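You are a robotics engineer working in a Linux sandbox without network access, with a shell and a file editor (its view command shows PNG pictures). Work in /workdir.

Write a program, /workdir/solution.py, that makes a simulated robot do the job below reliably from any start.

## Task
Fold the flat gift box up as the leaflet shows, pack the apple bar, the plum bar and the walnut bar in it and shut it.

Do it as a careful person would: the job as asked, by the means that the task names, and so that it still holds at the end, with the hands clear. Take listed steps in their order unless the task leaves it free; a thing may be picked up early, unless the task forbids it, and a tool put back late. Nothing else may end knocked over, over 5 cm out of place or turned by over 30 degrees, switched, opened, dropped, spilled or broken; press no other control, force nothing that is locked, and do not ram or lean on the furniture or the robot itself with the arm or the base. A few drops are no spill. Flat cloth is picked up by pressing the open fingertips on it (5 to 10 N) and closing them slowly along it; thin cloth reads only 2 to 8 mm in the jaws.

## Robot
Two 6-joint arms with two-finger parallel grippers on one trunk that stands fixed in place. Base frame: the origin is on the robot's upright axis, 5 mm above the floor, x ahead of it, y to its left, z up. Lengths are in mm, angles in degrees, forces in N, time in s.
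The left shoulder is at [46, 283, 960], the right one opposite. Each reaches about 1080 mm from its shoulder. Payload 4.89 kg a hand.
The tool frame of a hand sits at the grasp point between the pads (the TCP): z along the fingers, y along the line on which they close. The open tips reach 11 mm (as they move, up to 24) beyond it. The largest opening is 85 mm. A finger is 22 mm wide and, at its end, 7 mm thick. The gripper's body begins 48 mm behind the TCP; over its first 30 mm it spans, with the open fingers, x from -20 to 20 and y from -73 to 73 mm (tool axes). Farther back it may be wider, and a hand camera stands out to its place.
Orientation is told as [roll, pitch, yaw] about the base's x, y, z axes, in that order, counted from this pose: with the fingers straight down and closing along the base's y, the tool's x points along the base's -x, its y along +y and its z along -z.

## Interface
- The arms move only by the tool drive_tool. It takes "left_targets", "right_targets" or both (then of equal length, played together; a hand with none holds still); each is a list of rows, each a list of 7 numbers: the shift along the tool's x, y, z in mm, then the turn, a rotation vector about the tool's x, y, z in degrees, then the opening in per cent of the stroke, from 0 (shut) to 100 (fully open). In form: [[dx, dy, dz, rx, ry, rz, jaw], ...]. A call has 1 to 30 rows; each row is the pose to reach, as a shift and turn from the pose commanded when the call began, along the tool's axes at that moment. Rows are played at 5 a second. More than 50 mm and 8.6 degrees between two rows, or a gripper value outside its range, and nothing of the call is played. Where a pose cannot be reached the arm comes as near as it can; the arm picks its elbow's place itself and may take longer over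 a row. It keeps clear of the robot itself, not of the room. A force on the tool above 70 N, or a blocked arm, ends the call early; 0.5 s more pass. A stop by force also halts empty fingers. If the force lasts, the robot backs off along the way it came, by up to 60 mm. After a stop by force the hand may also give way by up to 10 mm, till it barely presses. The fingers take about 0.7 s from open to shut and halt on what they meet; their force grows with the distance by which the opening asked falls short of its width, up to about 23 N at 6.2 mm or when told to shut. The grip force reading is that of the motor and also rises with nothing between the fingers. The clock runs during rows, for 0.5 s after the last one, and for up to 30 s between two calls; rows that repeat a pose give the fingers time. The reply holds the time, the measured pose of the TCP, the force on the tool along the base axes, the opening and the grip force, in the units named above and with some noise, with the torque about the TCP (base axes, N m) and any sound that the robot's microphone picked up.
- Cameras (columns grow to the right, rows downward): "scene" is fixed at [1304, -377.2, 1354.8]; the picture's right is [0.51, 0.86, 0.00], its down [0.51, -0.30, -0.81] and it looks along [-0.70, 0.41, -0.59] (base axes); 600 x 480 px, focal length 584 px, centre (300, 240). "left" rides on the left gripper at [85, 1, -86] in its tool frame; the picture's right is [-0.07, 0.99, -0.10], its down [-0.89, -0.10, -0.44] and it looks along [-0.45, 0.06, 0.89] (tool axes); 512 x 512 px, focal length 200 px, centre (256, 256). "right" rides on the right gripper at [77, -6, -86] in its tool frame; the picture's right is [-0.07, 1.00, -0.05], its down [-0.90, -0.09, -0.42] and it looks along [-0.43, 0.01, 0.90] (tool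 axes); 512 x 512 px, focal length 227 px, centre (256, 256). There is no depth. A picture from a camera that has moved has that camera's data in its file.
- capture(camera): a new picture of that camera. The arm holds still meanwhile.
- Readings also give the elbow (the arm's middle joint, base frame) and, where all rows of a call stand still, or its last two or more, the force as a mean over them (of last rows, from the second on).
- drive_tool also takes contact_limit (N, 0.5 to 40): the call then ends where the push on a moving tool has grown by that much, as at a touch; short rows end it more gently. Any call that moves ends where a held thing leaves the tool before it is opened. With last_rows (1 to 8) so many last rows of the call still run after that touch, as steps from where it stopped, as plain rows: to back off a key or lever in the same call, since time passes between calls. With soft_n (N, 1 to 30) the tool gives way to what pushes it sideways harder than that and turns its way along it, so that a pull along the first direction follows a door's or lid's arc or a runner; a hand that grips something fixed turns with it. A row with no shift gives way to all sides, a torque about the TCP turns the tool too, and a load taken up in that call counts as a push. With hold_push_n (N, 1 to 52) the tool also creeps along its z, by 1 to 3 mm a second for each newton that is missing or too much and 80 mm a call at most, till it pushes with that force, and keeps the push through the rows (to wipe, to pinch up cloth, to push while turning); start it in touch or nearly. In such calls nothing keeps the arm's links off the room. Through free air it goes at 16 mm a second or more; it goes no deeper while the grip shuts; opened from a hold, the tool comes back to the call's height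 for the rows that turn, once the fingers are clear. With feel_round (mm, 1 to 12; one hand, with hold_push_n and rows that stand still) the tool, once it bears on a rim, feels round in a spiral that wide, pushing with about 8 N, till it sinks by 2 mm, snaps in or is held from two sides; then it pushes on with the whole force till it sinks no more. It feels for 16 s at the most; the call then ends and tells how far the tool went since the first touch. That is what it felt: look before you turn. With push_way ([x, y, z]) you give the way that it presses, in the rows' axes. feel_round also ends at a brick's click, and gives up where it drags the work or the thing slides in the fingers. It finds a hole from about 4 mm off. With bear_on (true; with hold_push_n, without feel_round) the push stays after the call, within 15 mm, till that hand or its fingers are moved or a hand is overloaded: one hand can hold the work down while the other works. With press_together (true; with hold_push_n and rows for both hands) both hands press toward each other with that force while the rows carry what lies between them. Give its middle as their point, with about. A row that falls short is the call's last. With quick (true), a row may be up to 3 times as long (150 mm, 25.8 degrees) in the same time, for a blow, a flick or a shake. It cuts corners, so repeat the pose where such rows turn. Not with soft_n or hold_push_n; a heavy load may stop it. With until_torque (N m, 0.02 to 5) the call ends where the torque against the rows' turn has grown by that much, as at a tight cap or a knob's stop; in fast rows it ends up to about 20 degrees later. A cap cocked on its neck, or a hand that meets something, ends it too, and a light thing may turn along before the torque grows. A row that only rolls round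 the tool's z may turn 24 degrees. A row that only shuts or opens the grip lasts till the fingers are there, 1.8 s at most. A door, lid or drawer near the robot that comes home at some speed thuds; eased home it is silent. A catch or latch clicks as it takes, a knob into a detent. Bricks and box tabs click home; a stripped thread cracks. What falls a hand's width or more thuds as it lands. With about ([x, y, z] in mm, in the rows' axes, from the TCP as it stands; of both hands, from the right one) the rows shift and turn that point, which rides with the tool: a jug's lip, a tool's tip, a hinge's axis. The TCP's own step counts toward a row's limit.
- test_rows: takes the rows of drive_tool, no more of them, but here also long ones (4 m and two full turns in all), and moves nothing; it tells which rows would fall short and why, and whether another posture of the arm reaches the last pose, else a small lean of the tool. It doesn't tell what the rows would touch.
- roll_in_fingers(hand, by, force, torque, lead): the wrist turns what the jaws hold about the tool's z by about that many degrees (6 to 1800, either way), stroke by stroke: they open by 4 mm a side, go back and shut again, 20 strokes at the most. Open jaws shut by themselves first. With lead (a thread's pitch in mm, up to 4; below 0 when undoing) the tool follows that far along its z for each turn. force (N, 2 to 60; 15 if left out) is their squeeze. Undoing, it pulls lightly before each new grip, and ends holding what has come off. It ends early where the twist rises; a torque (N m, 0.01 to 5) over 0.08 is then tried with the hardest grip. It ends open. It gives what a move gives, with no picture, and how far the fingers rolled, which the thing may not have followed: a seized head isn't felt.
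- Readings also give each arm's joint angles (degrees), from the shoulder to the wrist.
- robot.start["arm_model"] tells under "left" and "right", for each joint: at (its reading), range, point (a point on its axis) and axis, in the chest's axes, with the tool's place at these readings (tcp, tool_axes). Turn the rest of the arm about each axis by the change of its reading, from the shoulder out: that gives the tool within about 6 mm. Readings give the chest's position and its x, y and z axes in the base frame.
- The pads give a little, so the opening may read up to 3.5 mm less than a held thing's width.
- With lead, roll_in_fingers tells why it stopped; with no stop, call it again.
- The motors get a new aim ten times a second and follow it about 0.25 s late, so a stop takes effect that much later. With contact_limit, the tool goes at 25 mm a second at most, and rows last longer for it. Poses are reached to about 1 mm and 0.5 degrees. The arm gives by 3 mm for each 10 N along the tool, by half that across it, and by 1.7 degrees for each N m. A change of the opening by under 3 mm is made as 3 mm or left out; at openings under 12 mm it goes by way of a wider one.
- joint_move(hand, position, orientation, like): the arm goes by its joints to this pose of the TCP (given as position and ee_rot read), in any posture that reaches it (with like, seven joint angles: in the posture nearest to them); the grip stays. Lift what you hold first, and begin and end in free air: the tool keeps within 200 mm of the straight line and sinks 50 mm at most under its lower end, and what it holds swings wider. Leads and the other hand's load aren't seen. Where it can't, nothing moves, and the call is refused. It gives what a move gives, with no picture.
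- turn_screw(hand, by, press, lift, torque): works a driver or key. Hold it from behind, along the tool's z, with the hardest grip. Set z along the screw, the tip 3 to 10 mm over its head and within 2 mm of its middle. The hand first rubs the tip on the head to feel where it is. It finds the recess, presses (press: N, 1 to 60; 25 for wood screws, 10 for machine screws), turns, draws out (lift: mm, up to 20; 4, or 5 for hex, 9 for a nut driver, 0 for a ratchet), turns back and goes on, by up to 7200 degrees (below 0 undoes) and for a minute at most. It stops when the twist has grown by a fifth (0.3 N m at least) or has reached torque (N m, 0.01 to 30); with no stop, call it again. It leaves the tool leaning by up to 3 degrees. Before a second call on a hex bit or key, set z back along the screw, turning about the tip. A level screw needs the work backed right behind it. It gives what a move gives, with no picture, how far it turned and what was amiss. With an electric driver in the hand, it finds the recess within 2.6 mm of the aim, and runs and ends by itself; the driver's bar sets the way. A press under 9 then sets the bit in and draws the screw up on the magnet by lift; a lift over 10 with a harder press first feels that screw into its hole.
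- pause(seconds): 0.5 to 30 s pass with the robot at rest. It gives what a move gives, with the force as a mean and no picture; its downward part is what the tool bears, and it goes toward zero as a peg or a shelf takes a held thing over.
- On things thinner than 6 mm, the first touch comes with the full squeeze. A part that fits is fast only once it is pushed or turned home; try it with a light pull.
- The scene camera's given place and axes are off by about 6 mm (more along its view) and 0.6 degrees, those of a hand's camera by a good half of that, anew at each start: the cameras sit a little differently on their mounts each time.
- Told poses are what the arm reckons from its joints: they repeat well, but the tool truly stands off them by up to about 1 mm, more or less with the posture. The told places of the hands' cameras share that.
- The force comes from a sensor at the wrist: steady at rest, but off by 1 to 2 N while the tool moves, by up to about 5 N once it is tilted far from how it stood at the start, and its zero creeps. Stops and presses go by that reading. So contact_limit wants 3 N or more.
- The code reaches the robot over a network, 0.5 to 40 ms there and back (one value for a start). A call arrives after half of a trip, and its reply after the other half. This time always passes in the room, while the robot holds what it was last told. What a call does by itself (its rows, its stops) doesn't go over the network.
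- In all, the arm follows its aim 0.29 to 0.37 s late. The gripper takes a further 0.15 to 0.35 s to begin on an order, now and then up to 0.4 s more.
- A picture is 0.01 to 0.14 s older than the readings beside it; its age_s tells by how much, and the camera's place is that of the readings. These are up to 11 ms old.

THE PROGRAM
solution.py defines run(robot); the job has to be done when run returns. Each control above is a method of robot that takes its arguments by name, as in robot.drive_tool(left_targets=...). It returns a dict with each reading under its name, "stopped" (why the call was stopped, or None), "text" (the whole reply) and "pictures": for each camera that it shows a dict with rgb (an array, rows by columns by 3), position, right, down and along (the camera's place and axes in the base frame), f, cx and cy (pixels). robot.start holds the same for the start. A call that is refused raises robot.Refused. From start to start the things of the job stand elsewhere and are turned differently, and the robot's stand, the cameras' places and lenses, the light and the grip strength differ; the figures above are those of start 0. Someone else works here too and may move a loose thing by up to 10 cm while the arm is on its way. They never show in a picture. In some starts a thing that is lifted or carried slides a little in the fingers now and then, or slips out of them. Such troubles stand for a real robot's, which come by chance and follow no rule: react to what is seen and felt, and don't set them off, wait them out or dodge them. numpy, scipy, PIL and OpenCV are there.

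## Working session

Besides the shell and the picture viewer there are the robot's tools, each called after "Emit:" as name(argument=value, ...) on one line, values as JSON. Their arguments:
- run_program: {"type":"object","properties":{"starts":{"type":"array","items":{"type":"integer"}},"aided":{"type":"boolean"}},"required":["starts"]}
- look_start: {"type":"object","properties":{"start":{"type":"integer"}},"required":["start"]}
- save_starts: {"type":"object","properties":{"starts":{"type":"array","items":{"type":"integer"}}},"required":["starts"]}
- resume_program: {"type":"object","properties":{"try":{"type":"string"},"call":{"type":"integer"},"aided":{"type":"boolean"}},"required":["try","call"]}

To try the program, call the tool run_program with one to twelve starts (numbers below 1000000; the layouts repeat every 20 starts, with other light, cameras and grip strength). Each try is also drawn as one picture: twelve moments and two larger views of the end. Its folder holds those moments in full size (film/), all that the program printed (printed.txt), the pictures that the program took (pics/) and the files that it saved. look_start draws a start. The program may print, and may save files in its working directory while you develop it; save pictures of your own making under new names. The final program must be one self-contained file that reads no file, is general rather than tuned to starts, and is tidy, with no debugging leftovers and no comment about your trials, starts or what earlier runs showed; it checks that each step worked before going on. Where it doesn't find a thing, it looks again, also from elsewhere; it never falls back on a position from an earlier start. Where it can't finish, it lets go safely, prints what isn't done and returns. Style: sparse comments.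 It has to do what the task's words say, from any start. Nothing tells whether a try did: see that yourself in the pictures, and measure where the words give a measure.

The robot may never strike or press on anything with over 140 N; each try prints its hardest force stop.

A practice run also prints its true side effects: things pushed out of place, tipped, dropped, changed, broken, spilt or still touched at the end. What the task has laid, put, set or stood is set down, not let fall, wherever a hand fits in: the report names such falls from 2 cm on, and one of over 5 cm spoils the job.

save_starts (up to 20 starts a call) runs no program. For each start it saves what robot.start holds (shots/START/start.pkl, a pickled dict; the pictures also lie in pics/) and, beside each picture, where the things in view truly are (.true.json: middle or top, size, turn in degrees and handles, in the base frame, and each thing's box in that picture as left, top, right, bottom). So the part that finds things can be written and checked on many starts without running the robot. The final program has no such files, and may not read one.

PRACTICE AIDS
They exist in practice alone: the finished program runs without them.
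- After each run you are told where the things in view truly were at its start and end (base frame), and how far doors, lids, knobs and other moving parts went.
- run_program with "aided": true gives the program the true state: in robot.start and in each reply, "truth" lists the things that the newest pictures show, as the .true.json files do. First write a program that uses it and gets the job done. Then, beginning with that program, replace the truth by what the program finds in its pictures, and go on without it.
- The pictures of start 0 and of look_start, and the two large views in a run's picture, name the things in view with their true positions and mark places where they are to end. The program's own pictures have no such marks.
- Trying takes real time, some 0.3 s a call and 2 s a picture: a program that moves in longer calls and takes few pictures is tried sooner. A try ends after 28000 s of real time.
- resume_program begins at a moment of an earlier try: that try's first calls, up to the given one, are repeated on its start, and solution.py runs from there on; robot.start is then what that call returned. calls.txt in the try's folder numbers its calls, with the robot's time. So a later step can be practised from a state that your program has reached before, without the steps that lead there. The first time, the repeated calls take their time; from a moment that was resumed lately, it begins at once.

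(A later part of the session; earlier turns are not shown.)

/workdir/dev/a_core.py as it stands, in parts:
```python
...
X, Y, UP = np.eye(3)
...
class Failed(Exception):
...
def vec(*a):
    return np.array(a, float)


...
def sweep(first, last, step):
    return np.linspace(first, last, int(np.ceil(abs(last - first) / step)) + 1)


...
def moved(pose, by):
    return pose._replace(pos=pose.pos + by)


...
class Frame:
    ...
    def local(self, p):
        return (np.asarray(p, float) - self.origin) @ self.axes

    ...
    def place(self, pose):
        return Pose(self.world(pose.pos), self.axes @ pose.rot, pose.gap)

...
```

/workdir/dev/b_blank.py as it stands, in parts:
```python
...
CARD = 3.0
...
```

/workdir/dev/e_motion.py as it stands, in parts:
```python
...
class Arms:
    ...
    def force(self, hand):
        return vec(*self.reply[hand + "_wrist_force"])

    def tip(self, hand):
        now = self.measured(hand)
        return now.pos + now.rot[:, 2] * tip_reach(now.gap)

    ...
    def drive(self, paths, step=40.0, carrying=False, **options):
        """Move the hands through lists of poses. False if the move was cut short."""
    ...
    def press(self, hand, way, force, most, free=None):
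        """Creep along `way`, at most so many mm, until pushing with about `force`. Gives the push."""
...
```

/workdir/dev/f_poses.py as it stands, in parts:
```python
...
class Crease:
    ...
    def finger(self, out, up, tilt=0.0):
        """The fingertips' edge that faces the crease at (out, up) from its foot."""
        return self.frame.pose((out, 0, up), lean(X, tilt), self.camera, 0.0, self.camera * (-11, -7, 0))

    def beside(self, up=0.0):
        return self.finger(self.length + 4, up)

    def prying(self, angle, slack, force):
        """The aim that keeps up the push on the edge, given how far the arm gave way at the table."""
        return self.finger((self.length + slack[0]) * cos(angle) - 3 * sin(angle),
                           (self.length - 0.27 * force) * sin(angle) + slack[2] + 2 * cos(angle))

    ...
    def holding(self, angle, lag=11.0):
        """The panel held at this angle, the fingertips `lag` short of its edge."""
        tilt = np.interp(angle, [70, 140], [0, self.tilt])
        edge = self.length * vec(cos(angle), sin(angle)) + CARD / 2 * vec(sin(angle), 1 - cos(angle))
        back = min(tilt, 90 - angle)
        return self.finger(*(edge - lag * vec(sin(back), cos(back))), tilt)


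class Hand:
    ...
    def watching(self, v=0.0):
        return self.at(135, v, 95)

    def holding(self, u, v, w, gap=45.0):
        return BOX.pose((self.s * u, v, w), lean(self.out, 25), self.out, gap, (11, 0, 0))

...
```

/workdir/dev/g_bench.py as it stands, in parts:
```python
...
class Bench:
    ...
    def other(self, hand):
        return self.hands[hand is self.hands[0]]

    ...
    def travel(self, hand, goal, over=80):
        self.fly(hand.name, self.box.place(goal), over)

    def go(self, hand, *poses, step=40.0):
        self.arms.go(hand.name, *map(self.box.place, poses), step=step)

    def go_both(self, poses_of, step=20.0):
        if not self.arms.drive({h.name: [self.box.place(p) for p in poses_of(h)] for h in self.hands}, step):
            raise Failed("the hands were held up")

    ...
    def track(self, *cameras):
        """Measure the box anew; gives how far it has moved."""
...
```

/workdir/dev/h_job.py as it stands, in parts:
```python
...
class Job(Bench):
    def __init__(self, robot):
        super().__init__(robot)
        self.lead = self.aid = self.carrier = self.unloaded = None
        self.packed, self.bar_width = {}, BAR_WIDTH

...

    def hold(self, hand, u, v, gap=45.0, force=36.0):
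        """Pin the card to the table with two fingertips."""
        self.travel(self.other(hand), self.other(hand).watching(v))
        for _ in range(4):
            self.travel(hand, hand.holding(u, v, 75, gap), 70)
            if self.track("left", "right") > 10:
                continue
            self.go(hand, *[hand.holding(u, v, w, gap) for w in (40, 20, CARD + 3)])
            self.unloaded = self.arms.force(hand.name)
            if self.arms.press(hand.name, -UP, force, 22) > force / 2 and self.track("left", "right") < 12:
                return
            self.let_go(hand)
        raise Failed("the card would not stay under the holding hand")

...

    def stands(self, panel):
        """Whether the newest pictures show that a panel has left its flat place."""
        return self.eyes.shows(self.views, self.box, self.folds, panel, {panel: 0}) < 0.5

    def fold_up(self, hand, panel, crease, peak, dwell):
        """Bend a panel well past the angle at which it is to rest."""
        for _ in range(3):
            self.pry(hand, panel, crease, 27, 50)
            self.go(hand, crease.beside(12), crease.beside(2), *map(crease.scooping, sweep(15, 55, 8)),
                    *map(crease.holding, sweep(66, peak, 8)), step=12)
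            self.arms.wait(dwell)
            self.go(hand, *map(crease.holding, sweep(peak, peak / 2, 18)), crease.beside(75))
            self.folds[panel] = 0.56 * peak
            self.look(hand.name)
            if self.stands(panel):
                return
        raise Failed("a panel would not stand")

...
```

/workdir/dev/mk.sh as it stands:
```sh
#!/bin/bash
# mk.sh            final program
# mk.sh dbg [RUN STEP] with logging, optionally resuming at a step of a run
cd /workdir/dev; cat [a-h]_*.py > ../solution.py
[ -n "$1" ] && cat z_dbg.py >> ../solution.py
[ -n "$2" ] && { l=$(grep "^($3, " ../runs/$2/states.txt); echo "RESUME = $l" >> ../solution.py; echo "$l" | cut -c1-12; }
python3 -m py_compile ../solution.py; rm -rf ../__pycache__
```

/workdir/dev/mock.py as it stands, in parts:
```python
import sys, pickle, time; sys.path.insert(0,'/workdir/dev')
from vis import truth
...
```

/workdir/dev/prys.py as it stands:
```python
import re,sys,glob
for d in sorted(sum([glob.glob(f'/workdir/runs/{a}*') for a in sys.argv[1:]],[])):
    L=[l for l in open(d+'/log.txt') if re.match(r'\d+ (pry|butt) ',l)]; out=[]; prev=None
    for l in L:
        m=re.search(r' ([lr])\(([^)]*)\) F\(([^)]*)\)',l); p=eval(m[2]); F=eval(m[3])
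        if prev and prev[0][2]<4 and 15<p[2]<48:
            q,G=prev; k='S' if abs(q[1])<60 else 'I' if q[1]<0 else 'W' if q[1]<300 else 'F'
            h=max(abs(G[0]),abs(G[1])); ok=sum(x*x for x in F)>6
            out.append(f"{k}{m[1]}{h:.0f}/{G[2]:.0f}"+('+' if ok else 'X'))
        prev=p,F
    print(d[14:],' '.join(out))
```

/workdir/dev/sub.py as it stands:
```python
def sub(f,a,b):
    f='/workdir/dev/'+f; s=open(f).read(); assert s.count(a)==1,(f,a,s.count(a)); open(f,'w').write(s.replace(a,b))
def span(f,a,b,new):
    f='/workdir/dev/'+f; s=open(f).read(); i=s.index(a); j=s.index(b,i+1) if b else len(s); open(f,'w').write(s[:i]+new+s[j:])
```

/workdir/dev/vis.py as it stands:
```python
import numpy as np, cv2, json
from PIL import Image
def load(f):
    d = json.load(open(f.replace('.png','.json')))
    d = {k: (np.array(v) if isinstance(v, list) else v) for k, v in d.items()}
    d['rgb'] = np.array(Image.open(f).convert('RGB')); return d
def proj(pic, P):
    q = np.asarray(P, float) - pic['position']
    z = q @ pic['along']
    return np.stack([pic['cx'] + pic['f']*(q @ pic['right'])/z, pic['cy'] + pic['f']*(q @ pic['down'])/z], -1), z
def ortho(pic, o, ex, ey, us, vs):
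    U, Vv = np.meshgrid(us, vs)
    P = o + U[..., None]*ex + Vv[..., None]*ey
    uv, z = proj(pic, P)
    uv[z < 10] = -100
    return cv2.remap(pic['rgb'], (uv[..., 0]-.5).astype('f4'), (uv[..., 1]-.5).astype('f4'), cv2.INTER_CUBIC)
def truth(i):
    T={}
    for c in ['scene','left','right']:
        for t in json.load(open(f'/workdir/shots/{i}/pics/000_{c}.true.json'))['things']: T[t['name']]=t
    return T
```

```bash
cd /workdir; ls runs | tail -20; python3 dev/prys.py runs/037_* 2>&1 | head -20; grep -n -E "butt|pry" runs/037_start8/log.txt | cut -c1-200 | head -80
```

```text
032_start5
033_start5
034_start11
034_start12
034_start14
034_start15
034_start16
034_start17
034_start18
034_start2
034_start5
034_start6
034_start8
034_start9
035_start8
036_start8
037_start11
037_start14
037_start5
037_start8
79:53 butt 64s r(14.7,0.7,6.5) F(-0.1,-5.7,54.9) g48 |
80:54 butt 67s l(-144.4,-44.8,40.1) F(0.1,-0.1,0.2) |
81:55 butt 68s l(-144.3,-44.4,2.5) F(0.3,-0.6,0.2) |
82:56 butt 69s l(-144.0,-44.3,0.1) F(0.9,-1.8,4.9) |
83:57 butt 71s l(-138.7,-44.6,0.3) F(-25.3,-2.6,3.5) |
84:58 pry 75s l(-119.9,-44.5,38.3) F(-17.9,-2.7,15.4) | B(2,1,2,0d) LS=52
85:59 pry 76s l(-152.0,-44.9,48.4) F(0.3,-0.3,0.0) | LS=24
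110:77 butt 104s l(-15.4,1.9,7.1) F(-2.7,-7.2,49.8) g48 |
111:78 butt 106s r(144.6,-0.2,40.1) F(-0.5,0.5,-0.7) |
112:79 butt 107s r(143.8,0.1,2.2) F(-1.3,0.3,-0.4) |
113:80 butt 109s r(144.0,-0.1,-0.4) F(-2.0,-1.6,3.3) |
114:81 butt 111s r(137.8,0.8,-0.1) F(-1.5,-1.5,3.1) | B(-2,2,2,-0d) stops so far: 1, the hardest at 70 N stopped in row 7 (left hand): the force on the tool passed its limit at 70 N (the readings are 
115:82 pry 112s r(153.4,-0.5,47.5) F(-0.3,-0.3,-1.1) | stops so far: 1, the hardest at 70 N
121:86 butt 114s l(-14.5,3.2,7.2) F(-1.0,-2.7,20.5) g46 | B(0,1,2,0d) stops so far: 1, the hardest at 70 N
122:87 butt 115s r(145.7,0.2,40.5) F(-0.1,-0.1,0.3) | stops so far: 1, the hardest at 70 N
123:88 butt 116s r(145.2,0.1,1.6) F(-0.4,0.3,-0.3) | stops so far: 1, the hardest at 70 N
124:89 butt 118s r(145.2,0.2,-0.3) F(0.4,0.1,3.7) | stops so far: 1, the hardest at 70 N
125:90 butt 120s r(134.5,0.5,-0.1) F(17.9,0.8,2.9) | B(-6,2,2,0d) stops so far: 1, the hardest at 70 N
126:91 butt 121s r(130.6,0.4,-0.1) F(18.5,0.8,3.1) | B(-9,2,2,0d) stops so far: 1, the hardest at 70 N
127:92 butt 122s r(128.3,0.4,0.1) F(17.7,-0.6,3.3) | B(-12,2,2,0d) stops so far: 1, the hardest at 70 N
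128:93 pry 126s r(109.9,-0.3,30.6) F(-0.1,-0.0,-0.2) | stops so far: 1, the hardest at 70 N
129:94 pry 127s r(153.2,-0.2,48.3) F(-0.4,0.4,-0.1) | stops so far: 1, the hardest at 70 N
135:98 butt 129s l(-3.5,2.4,5.7) F(-5.0,-6.5,36.3) g48 | B(-0,1,2,0d) stops so far: 1, the hardest at 70 N
136:99 butt 130s r(145.3,-0.2,39.6) F(-0.2,-0.1,-0.4) | stops so far: 1, the hardest at 70 N
137:100 butt 131s r(145.6,-0.4,2.0) F(-0.4,-0.2,-0.2) | stops so far: 1, the hardest at 70 N
138:101 butt 132s r(145.8,-0.1,-0.2) F(0.6,-1.2,5.5) | stops so far: 1, the hardest at 70 N
139:102 butt 135s r(133.6,0.1,0.2) F(17.8,-0.0,3.1) | B(-6,2,2,-1d) stops so far: 1, the hardest at 70 N
140:103 butt 137s r(124.3,0.6,0.0) F(8.5,-0.6,3.0) | B(-16,2,2,-1d) stops so far: 1, the hardest at 70 N
141:104 pry 142s r(109.3,-0.2,30.2) F(-0.8,-0.1,-0.9) | stops so far: 1, the hardest at 70 N
142:105 pry 143s r(153.2,-1.0,47.9) F(-0.3,0.0,-0.8) | stops so far: 1, the hardest at 70 N
148:109 butt 146s l(14.5,2.1,-9.7) F(5.1,1.1,18.5) g60 | B(-1,1,2,0d) stops so far: 1, the hardest at 70 N
149:110 butt 147s r(145.5,-0.6,40.1) F(-0.5,-0.2,-0.2) | stops so far: 1, the hardest at 70 N
150:111 butt 148s r(145.7,-1.2,1.9) F(-0.3,-0.3,0.1) | stops so far: 1, the hardest at 70 N
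151:112 butt 149s r(145.3,-0.5,-0.2) F(0.1,-0.8,4.3) | stops so far: 1, the hardest at 70 N
152:113 butt 151s r(133.6,-0.4,0.0) F(8.7,0.1,1.8) | B(-7,1,2,0d) p(-155,193,10,-112d) stops so far: 1, the hardest at 70 N
153:114 butt 153s r(128.0,0.1,-0.2) F(8.8,-0.4,1.3) | B(-12,1,2,0d) p(-158,194,10,-109d) stops so far: 1, the hardest at 70 N
154:115 pry 157s r(111.3,-0.6,32.0) F(0.0,0.3,-0.2) | RS=1 stops so far: 1, the hardest at 70 N
155:116 pry 158s r(153.5,-0.8,47.9) F(-1.1,0.3,-0.4) | stops so far: 1, the hardest at 70 N
161:120 butt 160s l(24.4,1.1,-16.0) F(1.1,-4.2,19.1) g68 | B(-1,2,2,0d) stops so far: 1, the hardest at 70 N
162:121 butt 161s r(145.6,-1.1,40.1) F(-0.9,0.3,-0.6) | stops so far: 1, the hardest at 70 N
163:122 butt 162s r(145.4,-1.0,2.0) F(0.2,0.9,-0.1) | stops so far: 1, the hardest at 70 N
164:123 butt 164s r(145.7,-0.8,-0.4) F(0.2,0.6,2.3) | stops so far: 1, the hardest at 70 N
165:124 butt 166s r(131.2,-0.3,-0.1) F(10.8,-1.2,2.8) | B(-9,2,2,-1d) p(-151,192,10,-105d) LS=93 LFE=-20 stops so far: 1, the hardest at 70 N
166:125 butt 167s r(125.5,-0.3,0.0) F(10.9,-0.5,5.4) | B(-15,3,2,-1d) a(-135,-145,10,-107d) p(-154,192,10,-102d) RS=0 LS=100 LFE=-16 stops so far: 1, the hardest at 70 N
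167:126 pry 171s r(109.2,-0.9,29.9) F(-0.3,0.4,-0.5) | RS=1 LS=102 LFE=-17 stops so far: 1, the hardest at 70 N
168:127 pry 172s r(153.5,-0.3,48.1) F(-0.5,0.5,-0.8) | stops so far: 1, the hardest at 70 N
```

```bash
cd /workdir; python3 dev/prys.py 034 037; grep -n -E " (butt|pry|hold) " runs/037_start11/log.txt | grep -v cap | cut -c1-170 | head -70; ls runs/037_start11; head -c 600 runs/037_start11/calls.txt
```

```text
034_start11 Sl15/4+ Sr28/3X Sr30/4X Sr24/4+ Il15/4+ Wl15/5+ Wr15/4+ Fr19/-0+
034_start12 Sl17/4+ Sr16/5+ Il25/8X Il30/8X Il35/12X Il32/9X
034_start14 
034_start15 Sl17/6X Sl23/7+ Sr22/4+ Il15/3+ Wr17/3X Wr20/2+ Wl15/3X Wl20/6+ Fl18/0+
034_start16 Sl16/4+ Sr18/4+ Il7/10X Il6/9X Il6/10X Il18/6+ Wl15/4+ Wr16/5+ Fr19/1+
034_start17 Sl16/4X Sl17/1+ Sr16/5X Sr20/4+ Il15/6+
034_start18 Sl17/5+ Sr18/3+ Il17/6+ Wl16/1X Wl20/2+ Wr16/3X Wr20/4+ Fr22/0+
034_start2 Sr16/2X Sr19/3+ Sl17/6X Sl21/5+ Ir17/1+ Wr21/6X Wr26/7+ Wl23/8X Wl25/5+ Fl17/1+
034_start5 Sr18/2+ Sl15/4+ Ir14/6+
034_start6 Sr16/4X Sr20/6+ Sl18/3X Sl20/3+ Ir17/-0+ Wr18/5X Wr23/6+ Wl19/3+ Fl17/7+
034_start8 Sl17/4X Sl20/7+ Sr16/3X Sr18/3+ Il5/9X Il5/8X Il4/9X Il18/5+ Wl16/4X Wl17/3X Wl21/2X Wl20/5+ Wr15/3X Wr18/-0+ Fr21/-1X Fr19/2+
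034_start9 Sl15/4X Sl18/6+ Sr17/1X Sr21/3+ Il5/9X Il5/9X Il19/7+
037_start11 Sl25/5+ Sr28/0X Sr30/-0X Sr34/1X Sr30/-0+ Il16/5+
037_start14 Sl22/3+ Sr23/1+ Il17/6+
037_start5 Sl23/6+ Sr27/-0+ Il16/4+
037_start8 Sl25/4+ Sr2/3X Sr18/3X Sr8/3X Sr5/18X Sr9/1X Sr4/19X Sr11/5X
37:25 hold 36s l(-135.4,-0.2,95.1) F(-0.5,-0.2,0.0) | B(-1,1,1,0d)
38:26 hold 38s r(15.2,-0.1,79.6) F(-0.5,-1.1,1.0) g45 |
49:32 hold 42s r(15.2,-0.1,11.2) F(-0.3,-1.0,1.3) g45 |
50:33 hold 44s r(15.5,0.5,6.0) F(-1.5,-4.3,24.4) g47 |
51:34 hold 46s r(15.6,0.9,5.9) F(-1.8,-6.6,36.1) g48 |
62:40 butt 49s r(14.9,0.4,5.9) F(-4.9,-6.8,57.2) g50 |
63:41 butt 51s l(-144.7,0.0,39.3) F(-0.1,-0.4,0.1) |
64:42 butt 52s l(-144.7,-0.5,1.8) F(-0.2,0.3,0.3) |
65:43 butt 53s l(-144.4,-0.2,-0.1) F(-1.4,-1.6,4.2) |
66:44 butt 55s l(-138.8,1.4,0.2) F(-24.8,0.6,4.8) | B(1,2,1,0d)
67:45 pry 59s l(-119.2,1.5,38.7) F(-16.4,-1.1,14.0) | LS=53
68:46 pry 61s l(-152.1,0.0,47.9) F(-0.1,0.4,-0.2) | LS=24
86:58 hold 81s r(135.5,0.3,95.6) F(-0.3,-0.2,-0.1) |
87:59 hold 84s l(-14.7,0.3,78.8) F(-1.0,-0.5,-0.6) g45 |
98:65 hold 87s l(-14.7,0.2,10.4) F(-0.5,0.2,-0.6) g45 |
99:66 hold 88s l(-14.6,0.5,7.3) F(-1.9,-2.0,17.3) g46 |
100:67 hold 90s l(-14.6,0.9,7.1) F(-3.5,-4.6,28.7) g48 |
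111:73 butt 94s l(-14.6,1.0,6.9) F(-4.0,-5.9,43.3) g48 |
112:74 butt 96s r(145.0,-0.2,40.6) F(-0.1,-0.2,-0.1) |
113:75 butt 97s r(145.7,0.0,2.1) F(0.2,-0.3,-0.1) |
114:76 butt 98s r(144.7,0.9,-1.7) F(0.1,-0.3,0.4) |
115:77 butt 100s r(136.6,0.9,0.7) F(17.9,0.7,-0.3) |
116:78 butt 101s r(136.0,1.0,1.2) F(28.1,0.0,0.0) | B(-4,2,1,0d)
117:79 pry 106s r(112.2,0.4,33.1) F(0.3,-0.4,-0.3) |
118:80 pry 107s r(152.2,0.1,48.8) F(-0.5,-0.3,-0.5) |
130:87 butt 110s l(-13.2,1.1,6.1) F(-9.9,-8.5,53.3) g52 | B(0,1,1,0d)
131:88 butt 112s r(145.0,-0.1,40.8) F(0.1,0.0,0.4) |
132:89 butt 114s r(145.1,0.2,2.4) F(-0.2,-0.3,0.4) |
133:90 butt 115s r(145.0,-0.0,-1.0) F(-0.2,-0.6,1.4) |
134:91 butt 117s r(139.5,0.9,1.5) F(30.4,-0.6,-0.4) |
135:92 pry 121s r(113.3,0.2,32.9) F(0.2,-0.4,-0.5) |
136:93 pry 122s r(152.7,-0.0,48.5) F(0.0,0.0,-0.3) |
148:100 butt 125s r(144.8,0.3,40.5) F(-0.1,-0.0,-0.1) |
149:101 butt 126s r(144.8,0.0,2.1) F(0.5,-0.3,0.3) |
150:102 butt 128s r(145.0,-0.2,-0.8) F(0.3,-0.5,0.8) |
151:103 butt 130s r(138.6,1.5,1.3) F(34.0,0.2,1.1) |
152:104 pry 134s r(112.7,0.2,31.4) F(0.2,-0.5,-0.1) | B(-1,2,1,1d)
153:105 pry 135s r(152.8,-0.1,49.0) F(-0.3,-0.5,-0.1) |
165:112 butt 138s r(144.9,-0.1,41.2) F(-0.3,-0.1,0.1) |
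166:113 butt 140s r(145.2,-0.1,2.8) F(0.2,-0.3,0.2) |
167:114 butt 141s r(145.4,-0.1,-0.9) F(0.0,-1.3,2.2) |
168:115 butt 143s r(139.9,0.1,-0.6) F(29.5,-0.3,-0.2) |
169:116 pry 147s r(117.0,1.2,33.7) F(7.0,0.5,3.3) | RS=60
170:117 pry 148s r(153.0,0.4,48.1) F(0.1,-0.3,-0.2) | RS=28
183:126 hold 166s l(-135.2,35.7,94.7) F(0.3,0.1,0.0) |
184:127 hold 169s r(25.3,36.1,80.1) F(-0.3,-0.9,0.8) g20 |
189:130 hold 170s r(25.5,36.2,10.5) F(-0.5,-0.8,1.6) g20 |
190:131 hold 172s r(26.0,36.6,6.3) F(-0.4,-2.9,22.4) g20 |
191:132 hold 173s r(26.1,37.0,6.1) F(-1.5,-5.8,38.8) g21 |
196:135 butt 177s l(-0.8,-202.9,40.1) F(0.2,0.1,0.3) |
197:136 butt 178s l(-0.4,-202.6,2.1) F(-0.5,0.2,0.1) |
198:137 butt 179s l(-0.5,-202.8,-0.3) F(0.6,-1.8,4.3) |
199:138 butt 181s l(-0.7,-194.5,-0.1) F(-1.7,-9.3,4.4) |
200:139 butt 182s l(-0.7,-194.2,0.0) F(-2.3,-15.6,5.3) | B(-0,4,1,1d)
201:140 pry 187s l(-1.0,-165.3,44.1) F(-2.0,-6.2,6.6) | B(0,6,1,1d) IW=53 WT=13
202:141 pry 188s l(-1.0,-210.3,51.8) F(0.2,-0.1,0.1) | IW=24 WT=1
calls.txt
film
film.png
log.txt
pics
printed.txt
solution.py
states.txt
1 4.3 s drive_tool
2 8.6 s drive_tool
3 8.6 s capture
4 8.6 s capture
5 11.7 s drive_tool
6 14.8 s drive_tool
7 14.8 s capture
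8 14.8 s capture
9 16.9 s drive_tool
10 19.0 s drive_tool
11 19.1 s capture
12 19.1 s capture
13 21.2 s drive_tool
14 23.2 s drive_tool
15 24.0 s drive_tool
16 24.9 s drive_tool
17 25.9 s drive_tool
18 26.7 s drive_tool
19 27.5 s drive_tool
20 28.3 s drive_tool
21 30.6 s drive_tool
22 30.6 s capture
23 30.6 s capture
24 30.6 s capture
25 36.4 s drive_tool
26 38.5 s drive_tool
27 38.5 s capture
28 38.5 s capture
29 38.8 s capture
30 38.9 s capture
31 38.9 s capture
32 4
```

```bash
cd /workdir; for s in 8 11 14 5; do echo == $s; grep -E " (butt|hold|fold_up|pry) " runs/037_start$s/log.txt | grep -v cap | grep -E " g(2|4|5)[0-9]" | awk '{print}' | cut -c1-170 | grep -v ",79\.\|,80\.\|,78\." | head -14; done; grep -h "^81 " runs/037_start8/log.txt
```

```text
== 8
29 hold 39s r(14.8,39.7,10.4) F(0.9,1.2,-1.0) g45 |
30 hold 40s r(14.8,40.2,7.2) F(0.9,-0.2,3.3) g45 |
31 hold 40s r(14.9,40.3,7.0) F(0.9,-1.1,10.7) g45 |
48 hold 59s r(14.7,-0.3,10.2) F(0.9,0.2,-0.4) g45 |
49 hold 61s r(14.8,0.2,6.7) F(0.1,-2.9,23.1) g46 |
50 hold 62s r(14.7,0.4,6.6) F(-0.7,-3.0,33.7) g47 |
53 butt 64s r(14.7,0.7,6.5) F(-0.1,-5.7,54.9) g48 |
64 fold_up 89s l(-58.5,-44.0,15.9) F(-2.8,-0.7,8.8) r(14.0,1.1,6.3) F(3.6,-5.3,54.5) g48 | LS=153 LFE=-52 LBE=-52
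72 hold 99s l(-15.2,-0.3,10.1) F(1.6,0.0,0.7) g45 |
73 hold 101s l(-15.4,0.3,7.4) F(0.2,-3.7,21.0) g46 |
74 hold 102s l(-15.4,0.6,7.3) F(-1.0,-3.2,31.3) g47 |
77 butt 104s l(-15.4,1.9,7.1) F(-2.7,-7.2,49.8) g48 |
86 butt 114s l(-14.5,3.2,7.2) F(-1.0,-2.7,20.5) g46 | B(0,1,2,0d) stops so far: 1, the hardest at 70 N
98 butt 129s l(-3.5,2.4,5.7) F(-5.0,-6.5,36.3) g48 | B(-0,1,2,0d) stops so far: 1, the hardest at 70 N
== 11
32 hold 42s r(15.2,-0.1,11.2) F(-0.3,-1.0,1.3) g45 |
33 hold 44s r(15.5,0.5,6.0) F(-1.5,-4.3,24.4) g47 |
34 hold 46s r(15.6,0.9,5.9) F(-1.8,-6.6,36.1) g48 |
40 butt 49s r(14.9,0.4,5.9) F(-4.9,-6.8,57.2) g50 |
54 fold_up 75s l(-59.0,0.1,14.9) F(-6.7,-1.7,5.7) r(13.4,0.5,5.6) F(1.1,-6.8,57.0) g50 | LS=155 LFE=-59 LBE=-59
65 hold 87s l(-14.7,0.2,10.4) F(-0.5,0.2,-0.6) g45 |
66 hold 88s l(-14.6,0.5,7.3) F(-1.9,-2.0,17.3) g46 |
67 hold 90s l(-14.6,0.9,7.1) F(-3.5,-4.6,28.7) g48 |
73 butt 94s l(-14.6,1.0,6.9) F(-4.0,-5.9,43.3) g48 |
87 butt 110s l(-13.2,1.1,6.1) F(-9.9,-8.5,53.3) g52 | B(0,1,1,0d)
122 fold_up 160s l(-12.0,0.5,5.8) F(-9.6,-6.5,50.6) g53 r(58.1,0.4,16.2) F(1.1,-3.8,11.3) | RS=152 RFE=-48 RBE=-48
130 hold 170s r(25.5,36.2,10.5) F(-0.5,-0.8,1.6) g20 |
131 hold 172s r(26.0,36.6,6.3) F(-0.4,-2.9,22.4) g20 |
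132 hold 173s r(26.1,37.0,6.1) F(-1.5,-5.8,38.8) g21 |
== 14
30 hold 40s r(14.5,0.1,11.2) F(-0.3,-1.0,1.6) g45 |
31 hold 42s r(14.6,0.5,7.3) F(-2.4,-4.9,22.9) g46 |
32 hold 42s r(14.5,0.8,7.1) F(-1.9,-4.9,35.2) g47 |
35 butt 45s r(14.1,0.8,6.8) F(-1.7,-7.9,54.3) g48 |
46 fold_up 70s l(-58.6,0.5,16.1) F(-5.1,-2.2,8.0) r(14.1,0.9,6.5) F(4.1,-6.4,54.3) g48 | LS=153 LFE=-53 LBE=-53
54 hold 80s l(-14.7,0.2,10.6) F(0.0,1.1,1.7) g45 |
55 hold 82s l(-15.5,0.7,7.3) F(-1.1,-3.9,19.5) g46 |
56 hold 83s l(-15.4,0.9,7.2) F(-1.1,-4.0,31.0) g47 |
59 butt 85s l(-15.5,1.5,7.0) F(-1.7,-8.0,47.0) g48 |
70 fold_up 110s l(-15.0,1.6,6.9) F(-8.1,-5.7,46.1) g48 r(58.1,0.3,14.8) F(3.5,-1.5,8.4) | RS=155 RFE=-59 RBE=-59
78 hold 120s r(25.5,36.4,11.0) F(0.0,-1.3,0.6) g20 |
79 hold 121s r(25.4,36.5,7.4) F(0.3,-3.2,21.7) g20 |
80 hold 122s r(25.4,36.7,7.2) F(0.3,-5.5,33.8) g21 |
== 5
30 hold 40s l(-15.0,39.8,10.3) F(-0.2,0.0,-0.3) g45 |
31 hold 41s l(-15.0,39.9,7.7) F(0.2,0.3,1.6) g45 |
32 hold 42s l(-15.0,40.0,7.5) F(-1.5,-0.6,8.7) g45 |
33 hold 43s l(-15.0,40.1,7.4) F(-2.1,-1.1,10.7) g46 |
50 hold 62s r(14.7,40.1,10.6) F(0.2,0.5,-0.5) g45 |
51 hold 63s r(14.9,40.0,8.7) F(-0.8,-1.0,5.0) g45 |
52 hold 64s r(14.8,40.2,8.5) F(-0.8,-1.7,10.1) g46 |
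69 hold 79s r(14.8,0.4,10.8) F(0.0,0.0,-0.2) g45 |
70 hold 81s r(14.8,0.6,8.0) F(-4.0,-1.9,25.9) g46 |
71 hold 82s r(14.9,0.8,7.9) F(-5.1,-3.5,34.1) g47 |
74 butt 84s r(15.0,1.7,7.7) F(-6.6,-5.8,55.5) g48 |
85 fold_up 109s l(-58.2,-0.2,15.2) F(-4.5,-1.7,7.1) r(15.1,1.7,7.6) F(1.8,-4.0,53.4) g49 | LS=153 LFE=-53 LBE=-53
93 hold 120s l(-15.9,-0.4,10.3) F(0.1,-0.6,-1.4) g45 |
94 hold 121s l(-15.9,0.1,7.3) F(-2.2,-3.3,16.4) g46 |
81 butt 111s r(137.8,0.8,-0.1) F(-1.5,-1.5,3.1) | B(-2,2,2,-0d) stops so far: 1, the hardest at 70 N stopped in row 7 (left hand): the force on the tool passed its limit at 70 N (the readings are from after the stop); the commanded pose is now the measured one
```

```bash
cd /workdir; sed -n '/def pry(/,/def fold_up/p' runs/034_start2/solution.py; sed -n '/^STEP 6/,/^STEP 7/p' runs/034_start2/log.txt | grep -E " (hold|pry) " | grep -v cap | cut -c1-130 | head -48
```

```text
    def pry(self, hand, crease, angle):
        """Lift a flat panel by friction on its edge."""
        arms, name = self.arms, hand.name
        for force in (18, 21, 24, 21):
            free = self.butt(hand, crease, force)
            if not arms.reply["stopped"]:
                slack = (self.box.local(arms.aim[name].pos) - crease.finger(crease.length, 0).pos) @ crease.frame.axes
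                angles = sweep(4, angle, 4)
                radii = crease.length + slack[0] - 0.05 * np.maximum(0, angles - 30)
                arc = [crease.finger(r * cos(a), r * sin(a) + slack[2]) for r, a in zip(radii, angles)]
                self.go(hand, *arc, *arc[-1:] * 5, step=10)
                if np.linalg.norm(free - arms.force(name)) > 2.5:
                    return
            self.go(hand, crease.finger(crease.length + 14, crease.length + 10))
            self.track("left", "right")
        raise Failed("a panel would not lift off the table")

    def fold_up(self, hand, panel, crease, peak, dwell):
220 hold 385s r(-135.2,200.3,95.9) F(-0.9,-0.4,0.5) |
221 hold 388s l(15.0,200.1,80.0) F(0.1,1.4,1.4) g46 |
224 hold 390s l(15.1,200.0,11.1) F(-0.0,1.8,1.6) g45 |
225 hold 392s l(15.1,199.7,7.5) F(1.2,6.8,23.8) g46 |
226 hold 393s l(15.1,199.4,7.3) F(0.9,7.8,33.3) g47 |
234 pry 406s r(-108.1,229.6,23.8) F(-0.8,-0.8,0.2) | LW=2
235 pry 407s r(-141.4,230.1,50.0) F(-0.6,-0.7,0.0) |
245 pry 419s r(-114.6,230.1,27.3) F(-25.3,0.4,16.7) | LW=46
251 hold 429s l(135.1,200.1,95.9) F(-0.4,0.6,0.2) |
252 hold 431s r(-14.9,198.9,80.0) F(-1.6,-0.5,0.2) g45 |
255 hold 433s r(-15.0,199.0,10.9) F(-1.6,-0.4,0.9) g45 |
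256 hold 435s r(-15.9,199.3,6.6) F(-4.0,-0.7,28.4) g47 |
257 hold 437s r(-15.9,198.9,6.5) F(-3.1,0.8,36.1) g46 |
265 pry 448s l(107.6,230.3,23.7) F(0.0,0.4,0.0) | B(-1,1,2,-0d) RW=3
266 pry 450s l(141.8,230.1,51.0) F(0.0,0.4,-0.5) |
274 pry 461s l(115.1,230.6,28.3) F(24.4,4.9,18.2) | RW=48
286 pry 482s l(21.3,337.2,24.6) F(5.6,22.6,13.1) | B(-0,-2,2,-0d) a(-1,-45,13,-179d) p(-1,-11,13,-179d) w(1,41,13,180d) FLAP=40
```

```bash
cd /workdir/dev; cat > /tmp/e.py <<'E'
import sys; sys.path.insert(0,'/workdir/dev')
from sub import *
span('h_job.py','    def hold(self','    def stands(','''    def hold(self, hand, u, v, gap=45.0, force=40.0):
        """Pin the card to the table with two fingertips."""
        self.pin = u, v, gap
        self.travel(self.other(hand), self.other(hand).watching(v))
        for _ in range(4):
            self.travel(hand, hand.holding(u, v, 75, gap), 70)
            if self.track("left", "right") > 10:
                continue
            self.go(hand, *[hand.holding(u, v, w, gap) for w in (40, 20, CARD + 3)])
            if self.arms.press(hand.name, -UP, force, 22) > force / 2 and self.track("left", "right") < 12:
                return
            self.let_go(hand)
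        raise Failed("the card would not stay under the holding hand")

    def let_go(self, hand):
        aim = self.arms.aim[hand.name]
        self.arms.go(hand.name, *[moved(aim, UP * up)._replace(gap=aim.gap + 8) for up in (10, 20, 30, 84)])

    def feel_level(self, hand, crease):
        """How low the fingertips can run to a flat panel's edge, felt on the table or else on the panel."""
        for out, thick, clear in ((crease.length + 4, 0, -0.2), (crease.length - 26, CARD, 0.3)):
            self.go(hand, *[crease.finger(out, thick + up) for up in (12, 2)])
            free = self.arms.force(hand.name)
            self.go(hand, crease.finger(out, thick - 2.8), step=1.6)
            level = self.box.local(self.arms.tip(hand.name))[2] - thick + clear
            felt = (self.arms.force(hand.name) - free)[2] > 2
            if thick or not felt:
                self.go(hand, crease.finger(out, 12), crease.beside(12))
            if felt:
                return level, free
        return 0.0, free

    def pry(self, hand, panel, crease, force, angle):
        """Lift a flat panel by friction on its edge, so far that it stays off the table."""
        arms, name = self.arms, hand.name
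        for push in force * vec(1, 1.15, 1.3, 1.15, 1.3):
            self.travel(hand, crease.beside(40), 70)
            (level, free), lifted = self.feel_level(hand, crease), False
            if self.attempt(hand, *[crease.finger(crease.length + out, level) for out in (4, 4, -0.4 * push)], step=3):
                arms.press(name, -self.box.axes @ crease.frame.axes[:, 0], push, 4, free)
                slack = (self.box.local(arms.aim[name].pos) - crease.finger(crease.length, 0).pos) @ crease.frame.axes
                arc = [crease.prying(a, slack, push) for a in sweep(4, angle, 4)]
                lifted = self.attempt(hand, *arc, *arc[-1:] * 5, step=10) and np.linalg.norm(free - arms.force(name)) > 2.5
            self.go(hand, crease.finger(crease.length + 12, crease.length))
            self.folds[panel] = 0.45 * angle * lifted
            self.track()
            if lifted:
                return
            self.let_go(self.other(hand))
            self.hold(self.other(hand), *self.pin)
        raise Failed("a panel would not lift off the table")

''')
sub('h_job.py','self.carrier = self.unloaded = None','self.carrier = self.pin = None')
sub('h_job.py','self.pry(hand, panel, crease, 27, 50)','self.pry(hand, panel, crease, 25, 50)')
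sub('g_bench.py','''    def go_both(''','''    def attempt(self, hand, *poses, step=40.0):
        return self.arms.drive({hand.name: [self.box.place(p) for p in poses]}, step)

    def go_both(''')
E
python3 /tmp/e.py; cat mock.py | head -50; OMP_NUM_THREADS=1 timeout 500 python3 -u mock.py 0 8 11 2>&1 | tail; ./mk.sh dbg
```

```text
import sys, pickle, time; sys.path.insert(0,'/workdir/dev')
from vis import truth
for f in ('a_core','b_blank','c_vision','d_reach','e_motion','f_poses','g_bench','h_job'): exec(compile(open(f'/workdir/dev/{f}.py').read(),f,'exec'))
cv2.setNumThreads(1)
def one(i):
    T=truth(i); b=T['flat gift box']; z=b['foot_top_z'][0]; L=T['leaflet']; Lf=Frame((*L['centre'][:2],z),L['yaw']).sub((0,-96,0))
    class R: start=pickle.load(open(f'/workdir/shots/{i}/start.pkl','rb')); Refused=KeyError
    j=Job(R); A=j.arms; W={}; tm=[0]; j.find_blank()
    bars={n:Bar(Frame((*T[n+' bar']['centre'][:2],z),T[n+' bar']['yaw']),*T[n+' bar']['size'][:2],True) for n in BAR_HUES}
    def play(chunk,options):
        fr=sys._getframe(1)
        while fr.f_code.co_filename not in('h_job','g_bench') or fr.f_code.co_name in('go','fly','travel','go_both'): fr=fr.f_back
        n=len(next(iter(chunk.values()))); tm[0]+=n*.2+.5
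        P={h:posture(h,*stacked(chunk.get(h,[A.aim[h]]*n))) for h in A.aim}
        def note(k,v,lim):
            if v<lim: k=fr.f_code.co_name+':'+k; W[k]=min(W.get(k,1e9),round(float(v)))
        for h in chunk:
            note(h[0]+'R',P[h].spare.min(),8); note(h[0]+'roll',170-np.abs(P[h].roll).max(),0); note(h[0]+'L',(leaflet_gap(Lf,P[h].balls)-P[h].radii).min(),18); A.aim[h]=chunk[h][-1]
            g=leaflet_gap(Lf,P[h].balls)-P[h].radii
            if len(sys.argv)>1 and g.min()<5: r,k=np.unravel_index(g.argmin(),g.shape); print(i,fr.f_code.co_name,fr.f_lineno,h,'row',r,n,'ball',k,g.min().round(),j.box.local(chunk[h][r].pos).round(),Lf.local(P[h].balls[r,k]).round())
        g=arms_gap(P['left'],P['right'])
        if len(sys.argv)>1 and g.min()<3: print(i,fr.f_code.co_name,fr.f_lineno,'A row',g.argmin(),n,g.min().round(),[(h,j.box.local(c[g.argmin()].pos).round()) for h,c in chunk.items()])
        note('A',arms_gap(P['left'],P['right']).min(),5)
        A.heard+='click click'; return True
    A.reply['stopped']=None; A.play=play; A.wait=lambda s:tm.__setitem__(0,tm[0]+s); A.force=lambda h:np.random.randn(3)*30; A.tip=lambda h:A.aim[h].pos+A.aim[h].rot[:,2]*24
    A.press=lambda h,w,f,*a:(tm.__setitem__(0,tm[0]+2),f)[1]; A.measured=lambda h:A.aim[h]._replace(gap=34)
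    j.find_blank=lambda:None; j.look=lambda *a:[]; j.track=lambda *a:0
    E=j.eyes; E.fit=lambda *a,**k:Frame((*b['centre'][:2],z),b['yaw']); E.agreement=lambda *a:1; E.shows=lambda *a:0
    def spot(n,*a):
        j.bars[n]=bars[n]._replace(frame=j.box.sub((0,j.slot(len(j.packed))[1],0))) if sys._getframe(1).f_code.co_name=='pack' else bars[n]
        return j.bars[n]
    j.spot_bar=spot; G=[]; tk=j.take
    j.take=lambda g,*a:(G.append(f'{g.hand.name[0]}{g.tilt}/{g.point}'),tk(g,*a))[1]
    bp=j.best_place
    def best(*a):
        f,l=bp(*a); G.append('(%.0f %.0f %.0f %s)'%(*(f.origin-j.box.origin)[:2],f.yaw-j.box.yaw,l.name[0])); return f,l
    j.best_place=best
    for _,s in j.steps(): s()
    j.stand_clear()
    e=Lf.local(j.leaflet.origin); G.append('Lerr%.0f,%.0f,%.0f'%(*e[:2],wrap(j.leaflet.yaw-Lf.yaw))+str(L['size']))
    return f'{i} '+' '.join(G)+' '+' '.join(f'{k}={v}' for k,v in W.items())
from multiprocessing import Pool
with Pool(2) as p: print('\n'.join(p.map(one,list(map(int,sys.argv[1:])) or range(20))))
0 (0 0 0 l) r0/0 l0/0 r0/0 (-25 -25 30 l) Lerr-2,1,-1[420.0, 193.0, 265.0] 
8 (180 20 0 l) (0 0 0 l) r0/0 r0/0 r0/0 (-75 25 0 r) Lerr5,-1,0[420.0, 193.0, 265.0] fold_up:lR=7
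11 (0 0 0 l) r0/0 r0/0 r-12/0 (-125 100 0 r) Lerr2,-3,0[420.0, 193.0, 265.0] survey:lL=18
```

```bash
cd /workdir; ls; ls /tmp/*.png 2>/dev/null | head -30; ls runs | head -8; ls runs/001*/pics | head -30
```

```text
dev
pics
runs
shots
solution.py
start0
/tmp/a.png
/tmp/b.png
/tmp/m.png
/tmp/m0.png
/tmp/m1.png
/tmp/s0.png
002_start0
003_start0
004_start0
005_start0
006_start0
007_start0
008_start0
009_start0ls: cannot access 'runs/001*/pics': No such file or directory
```

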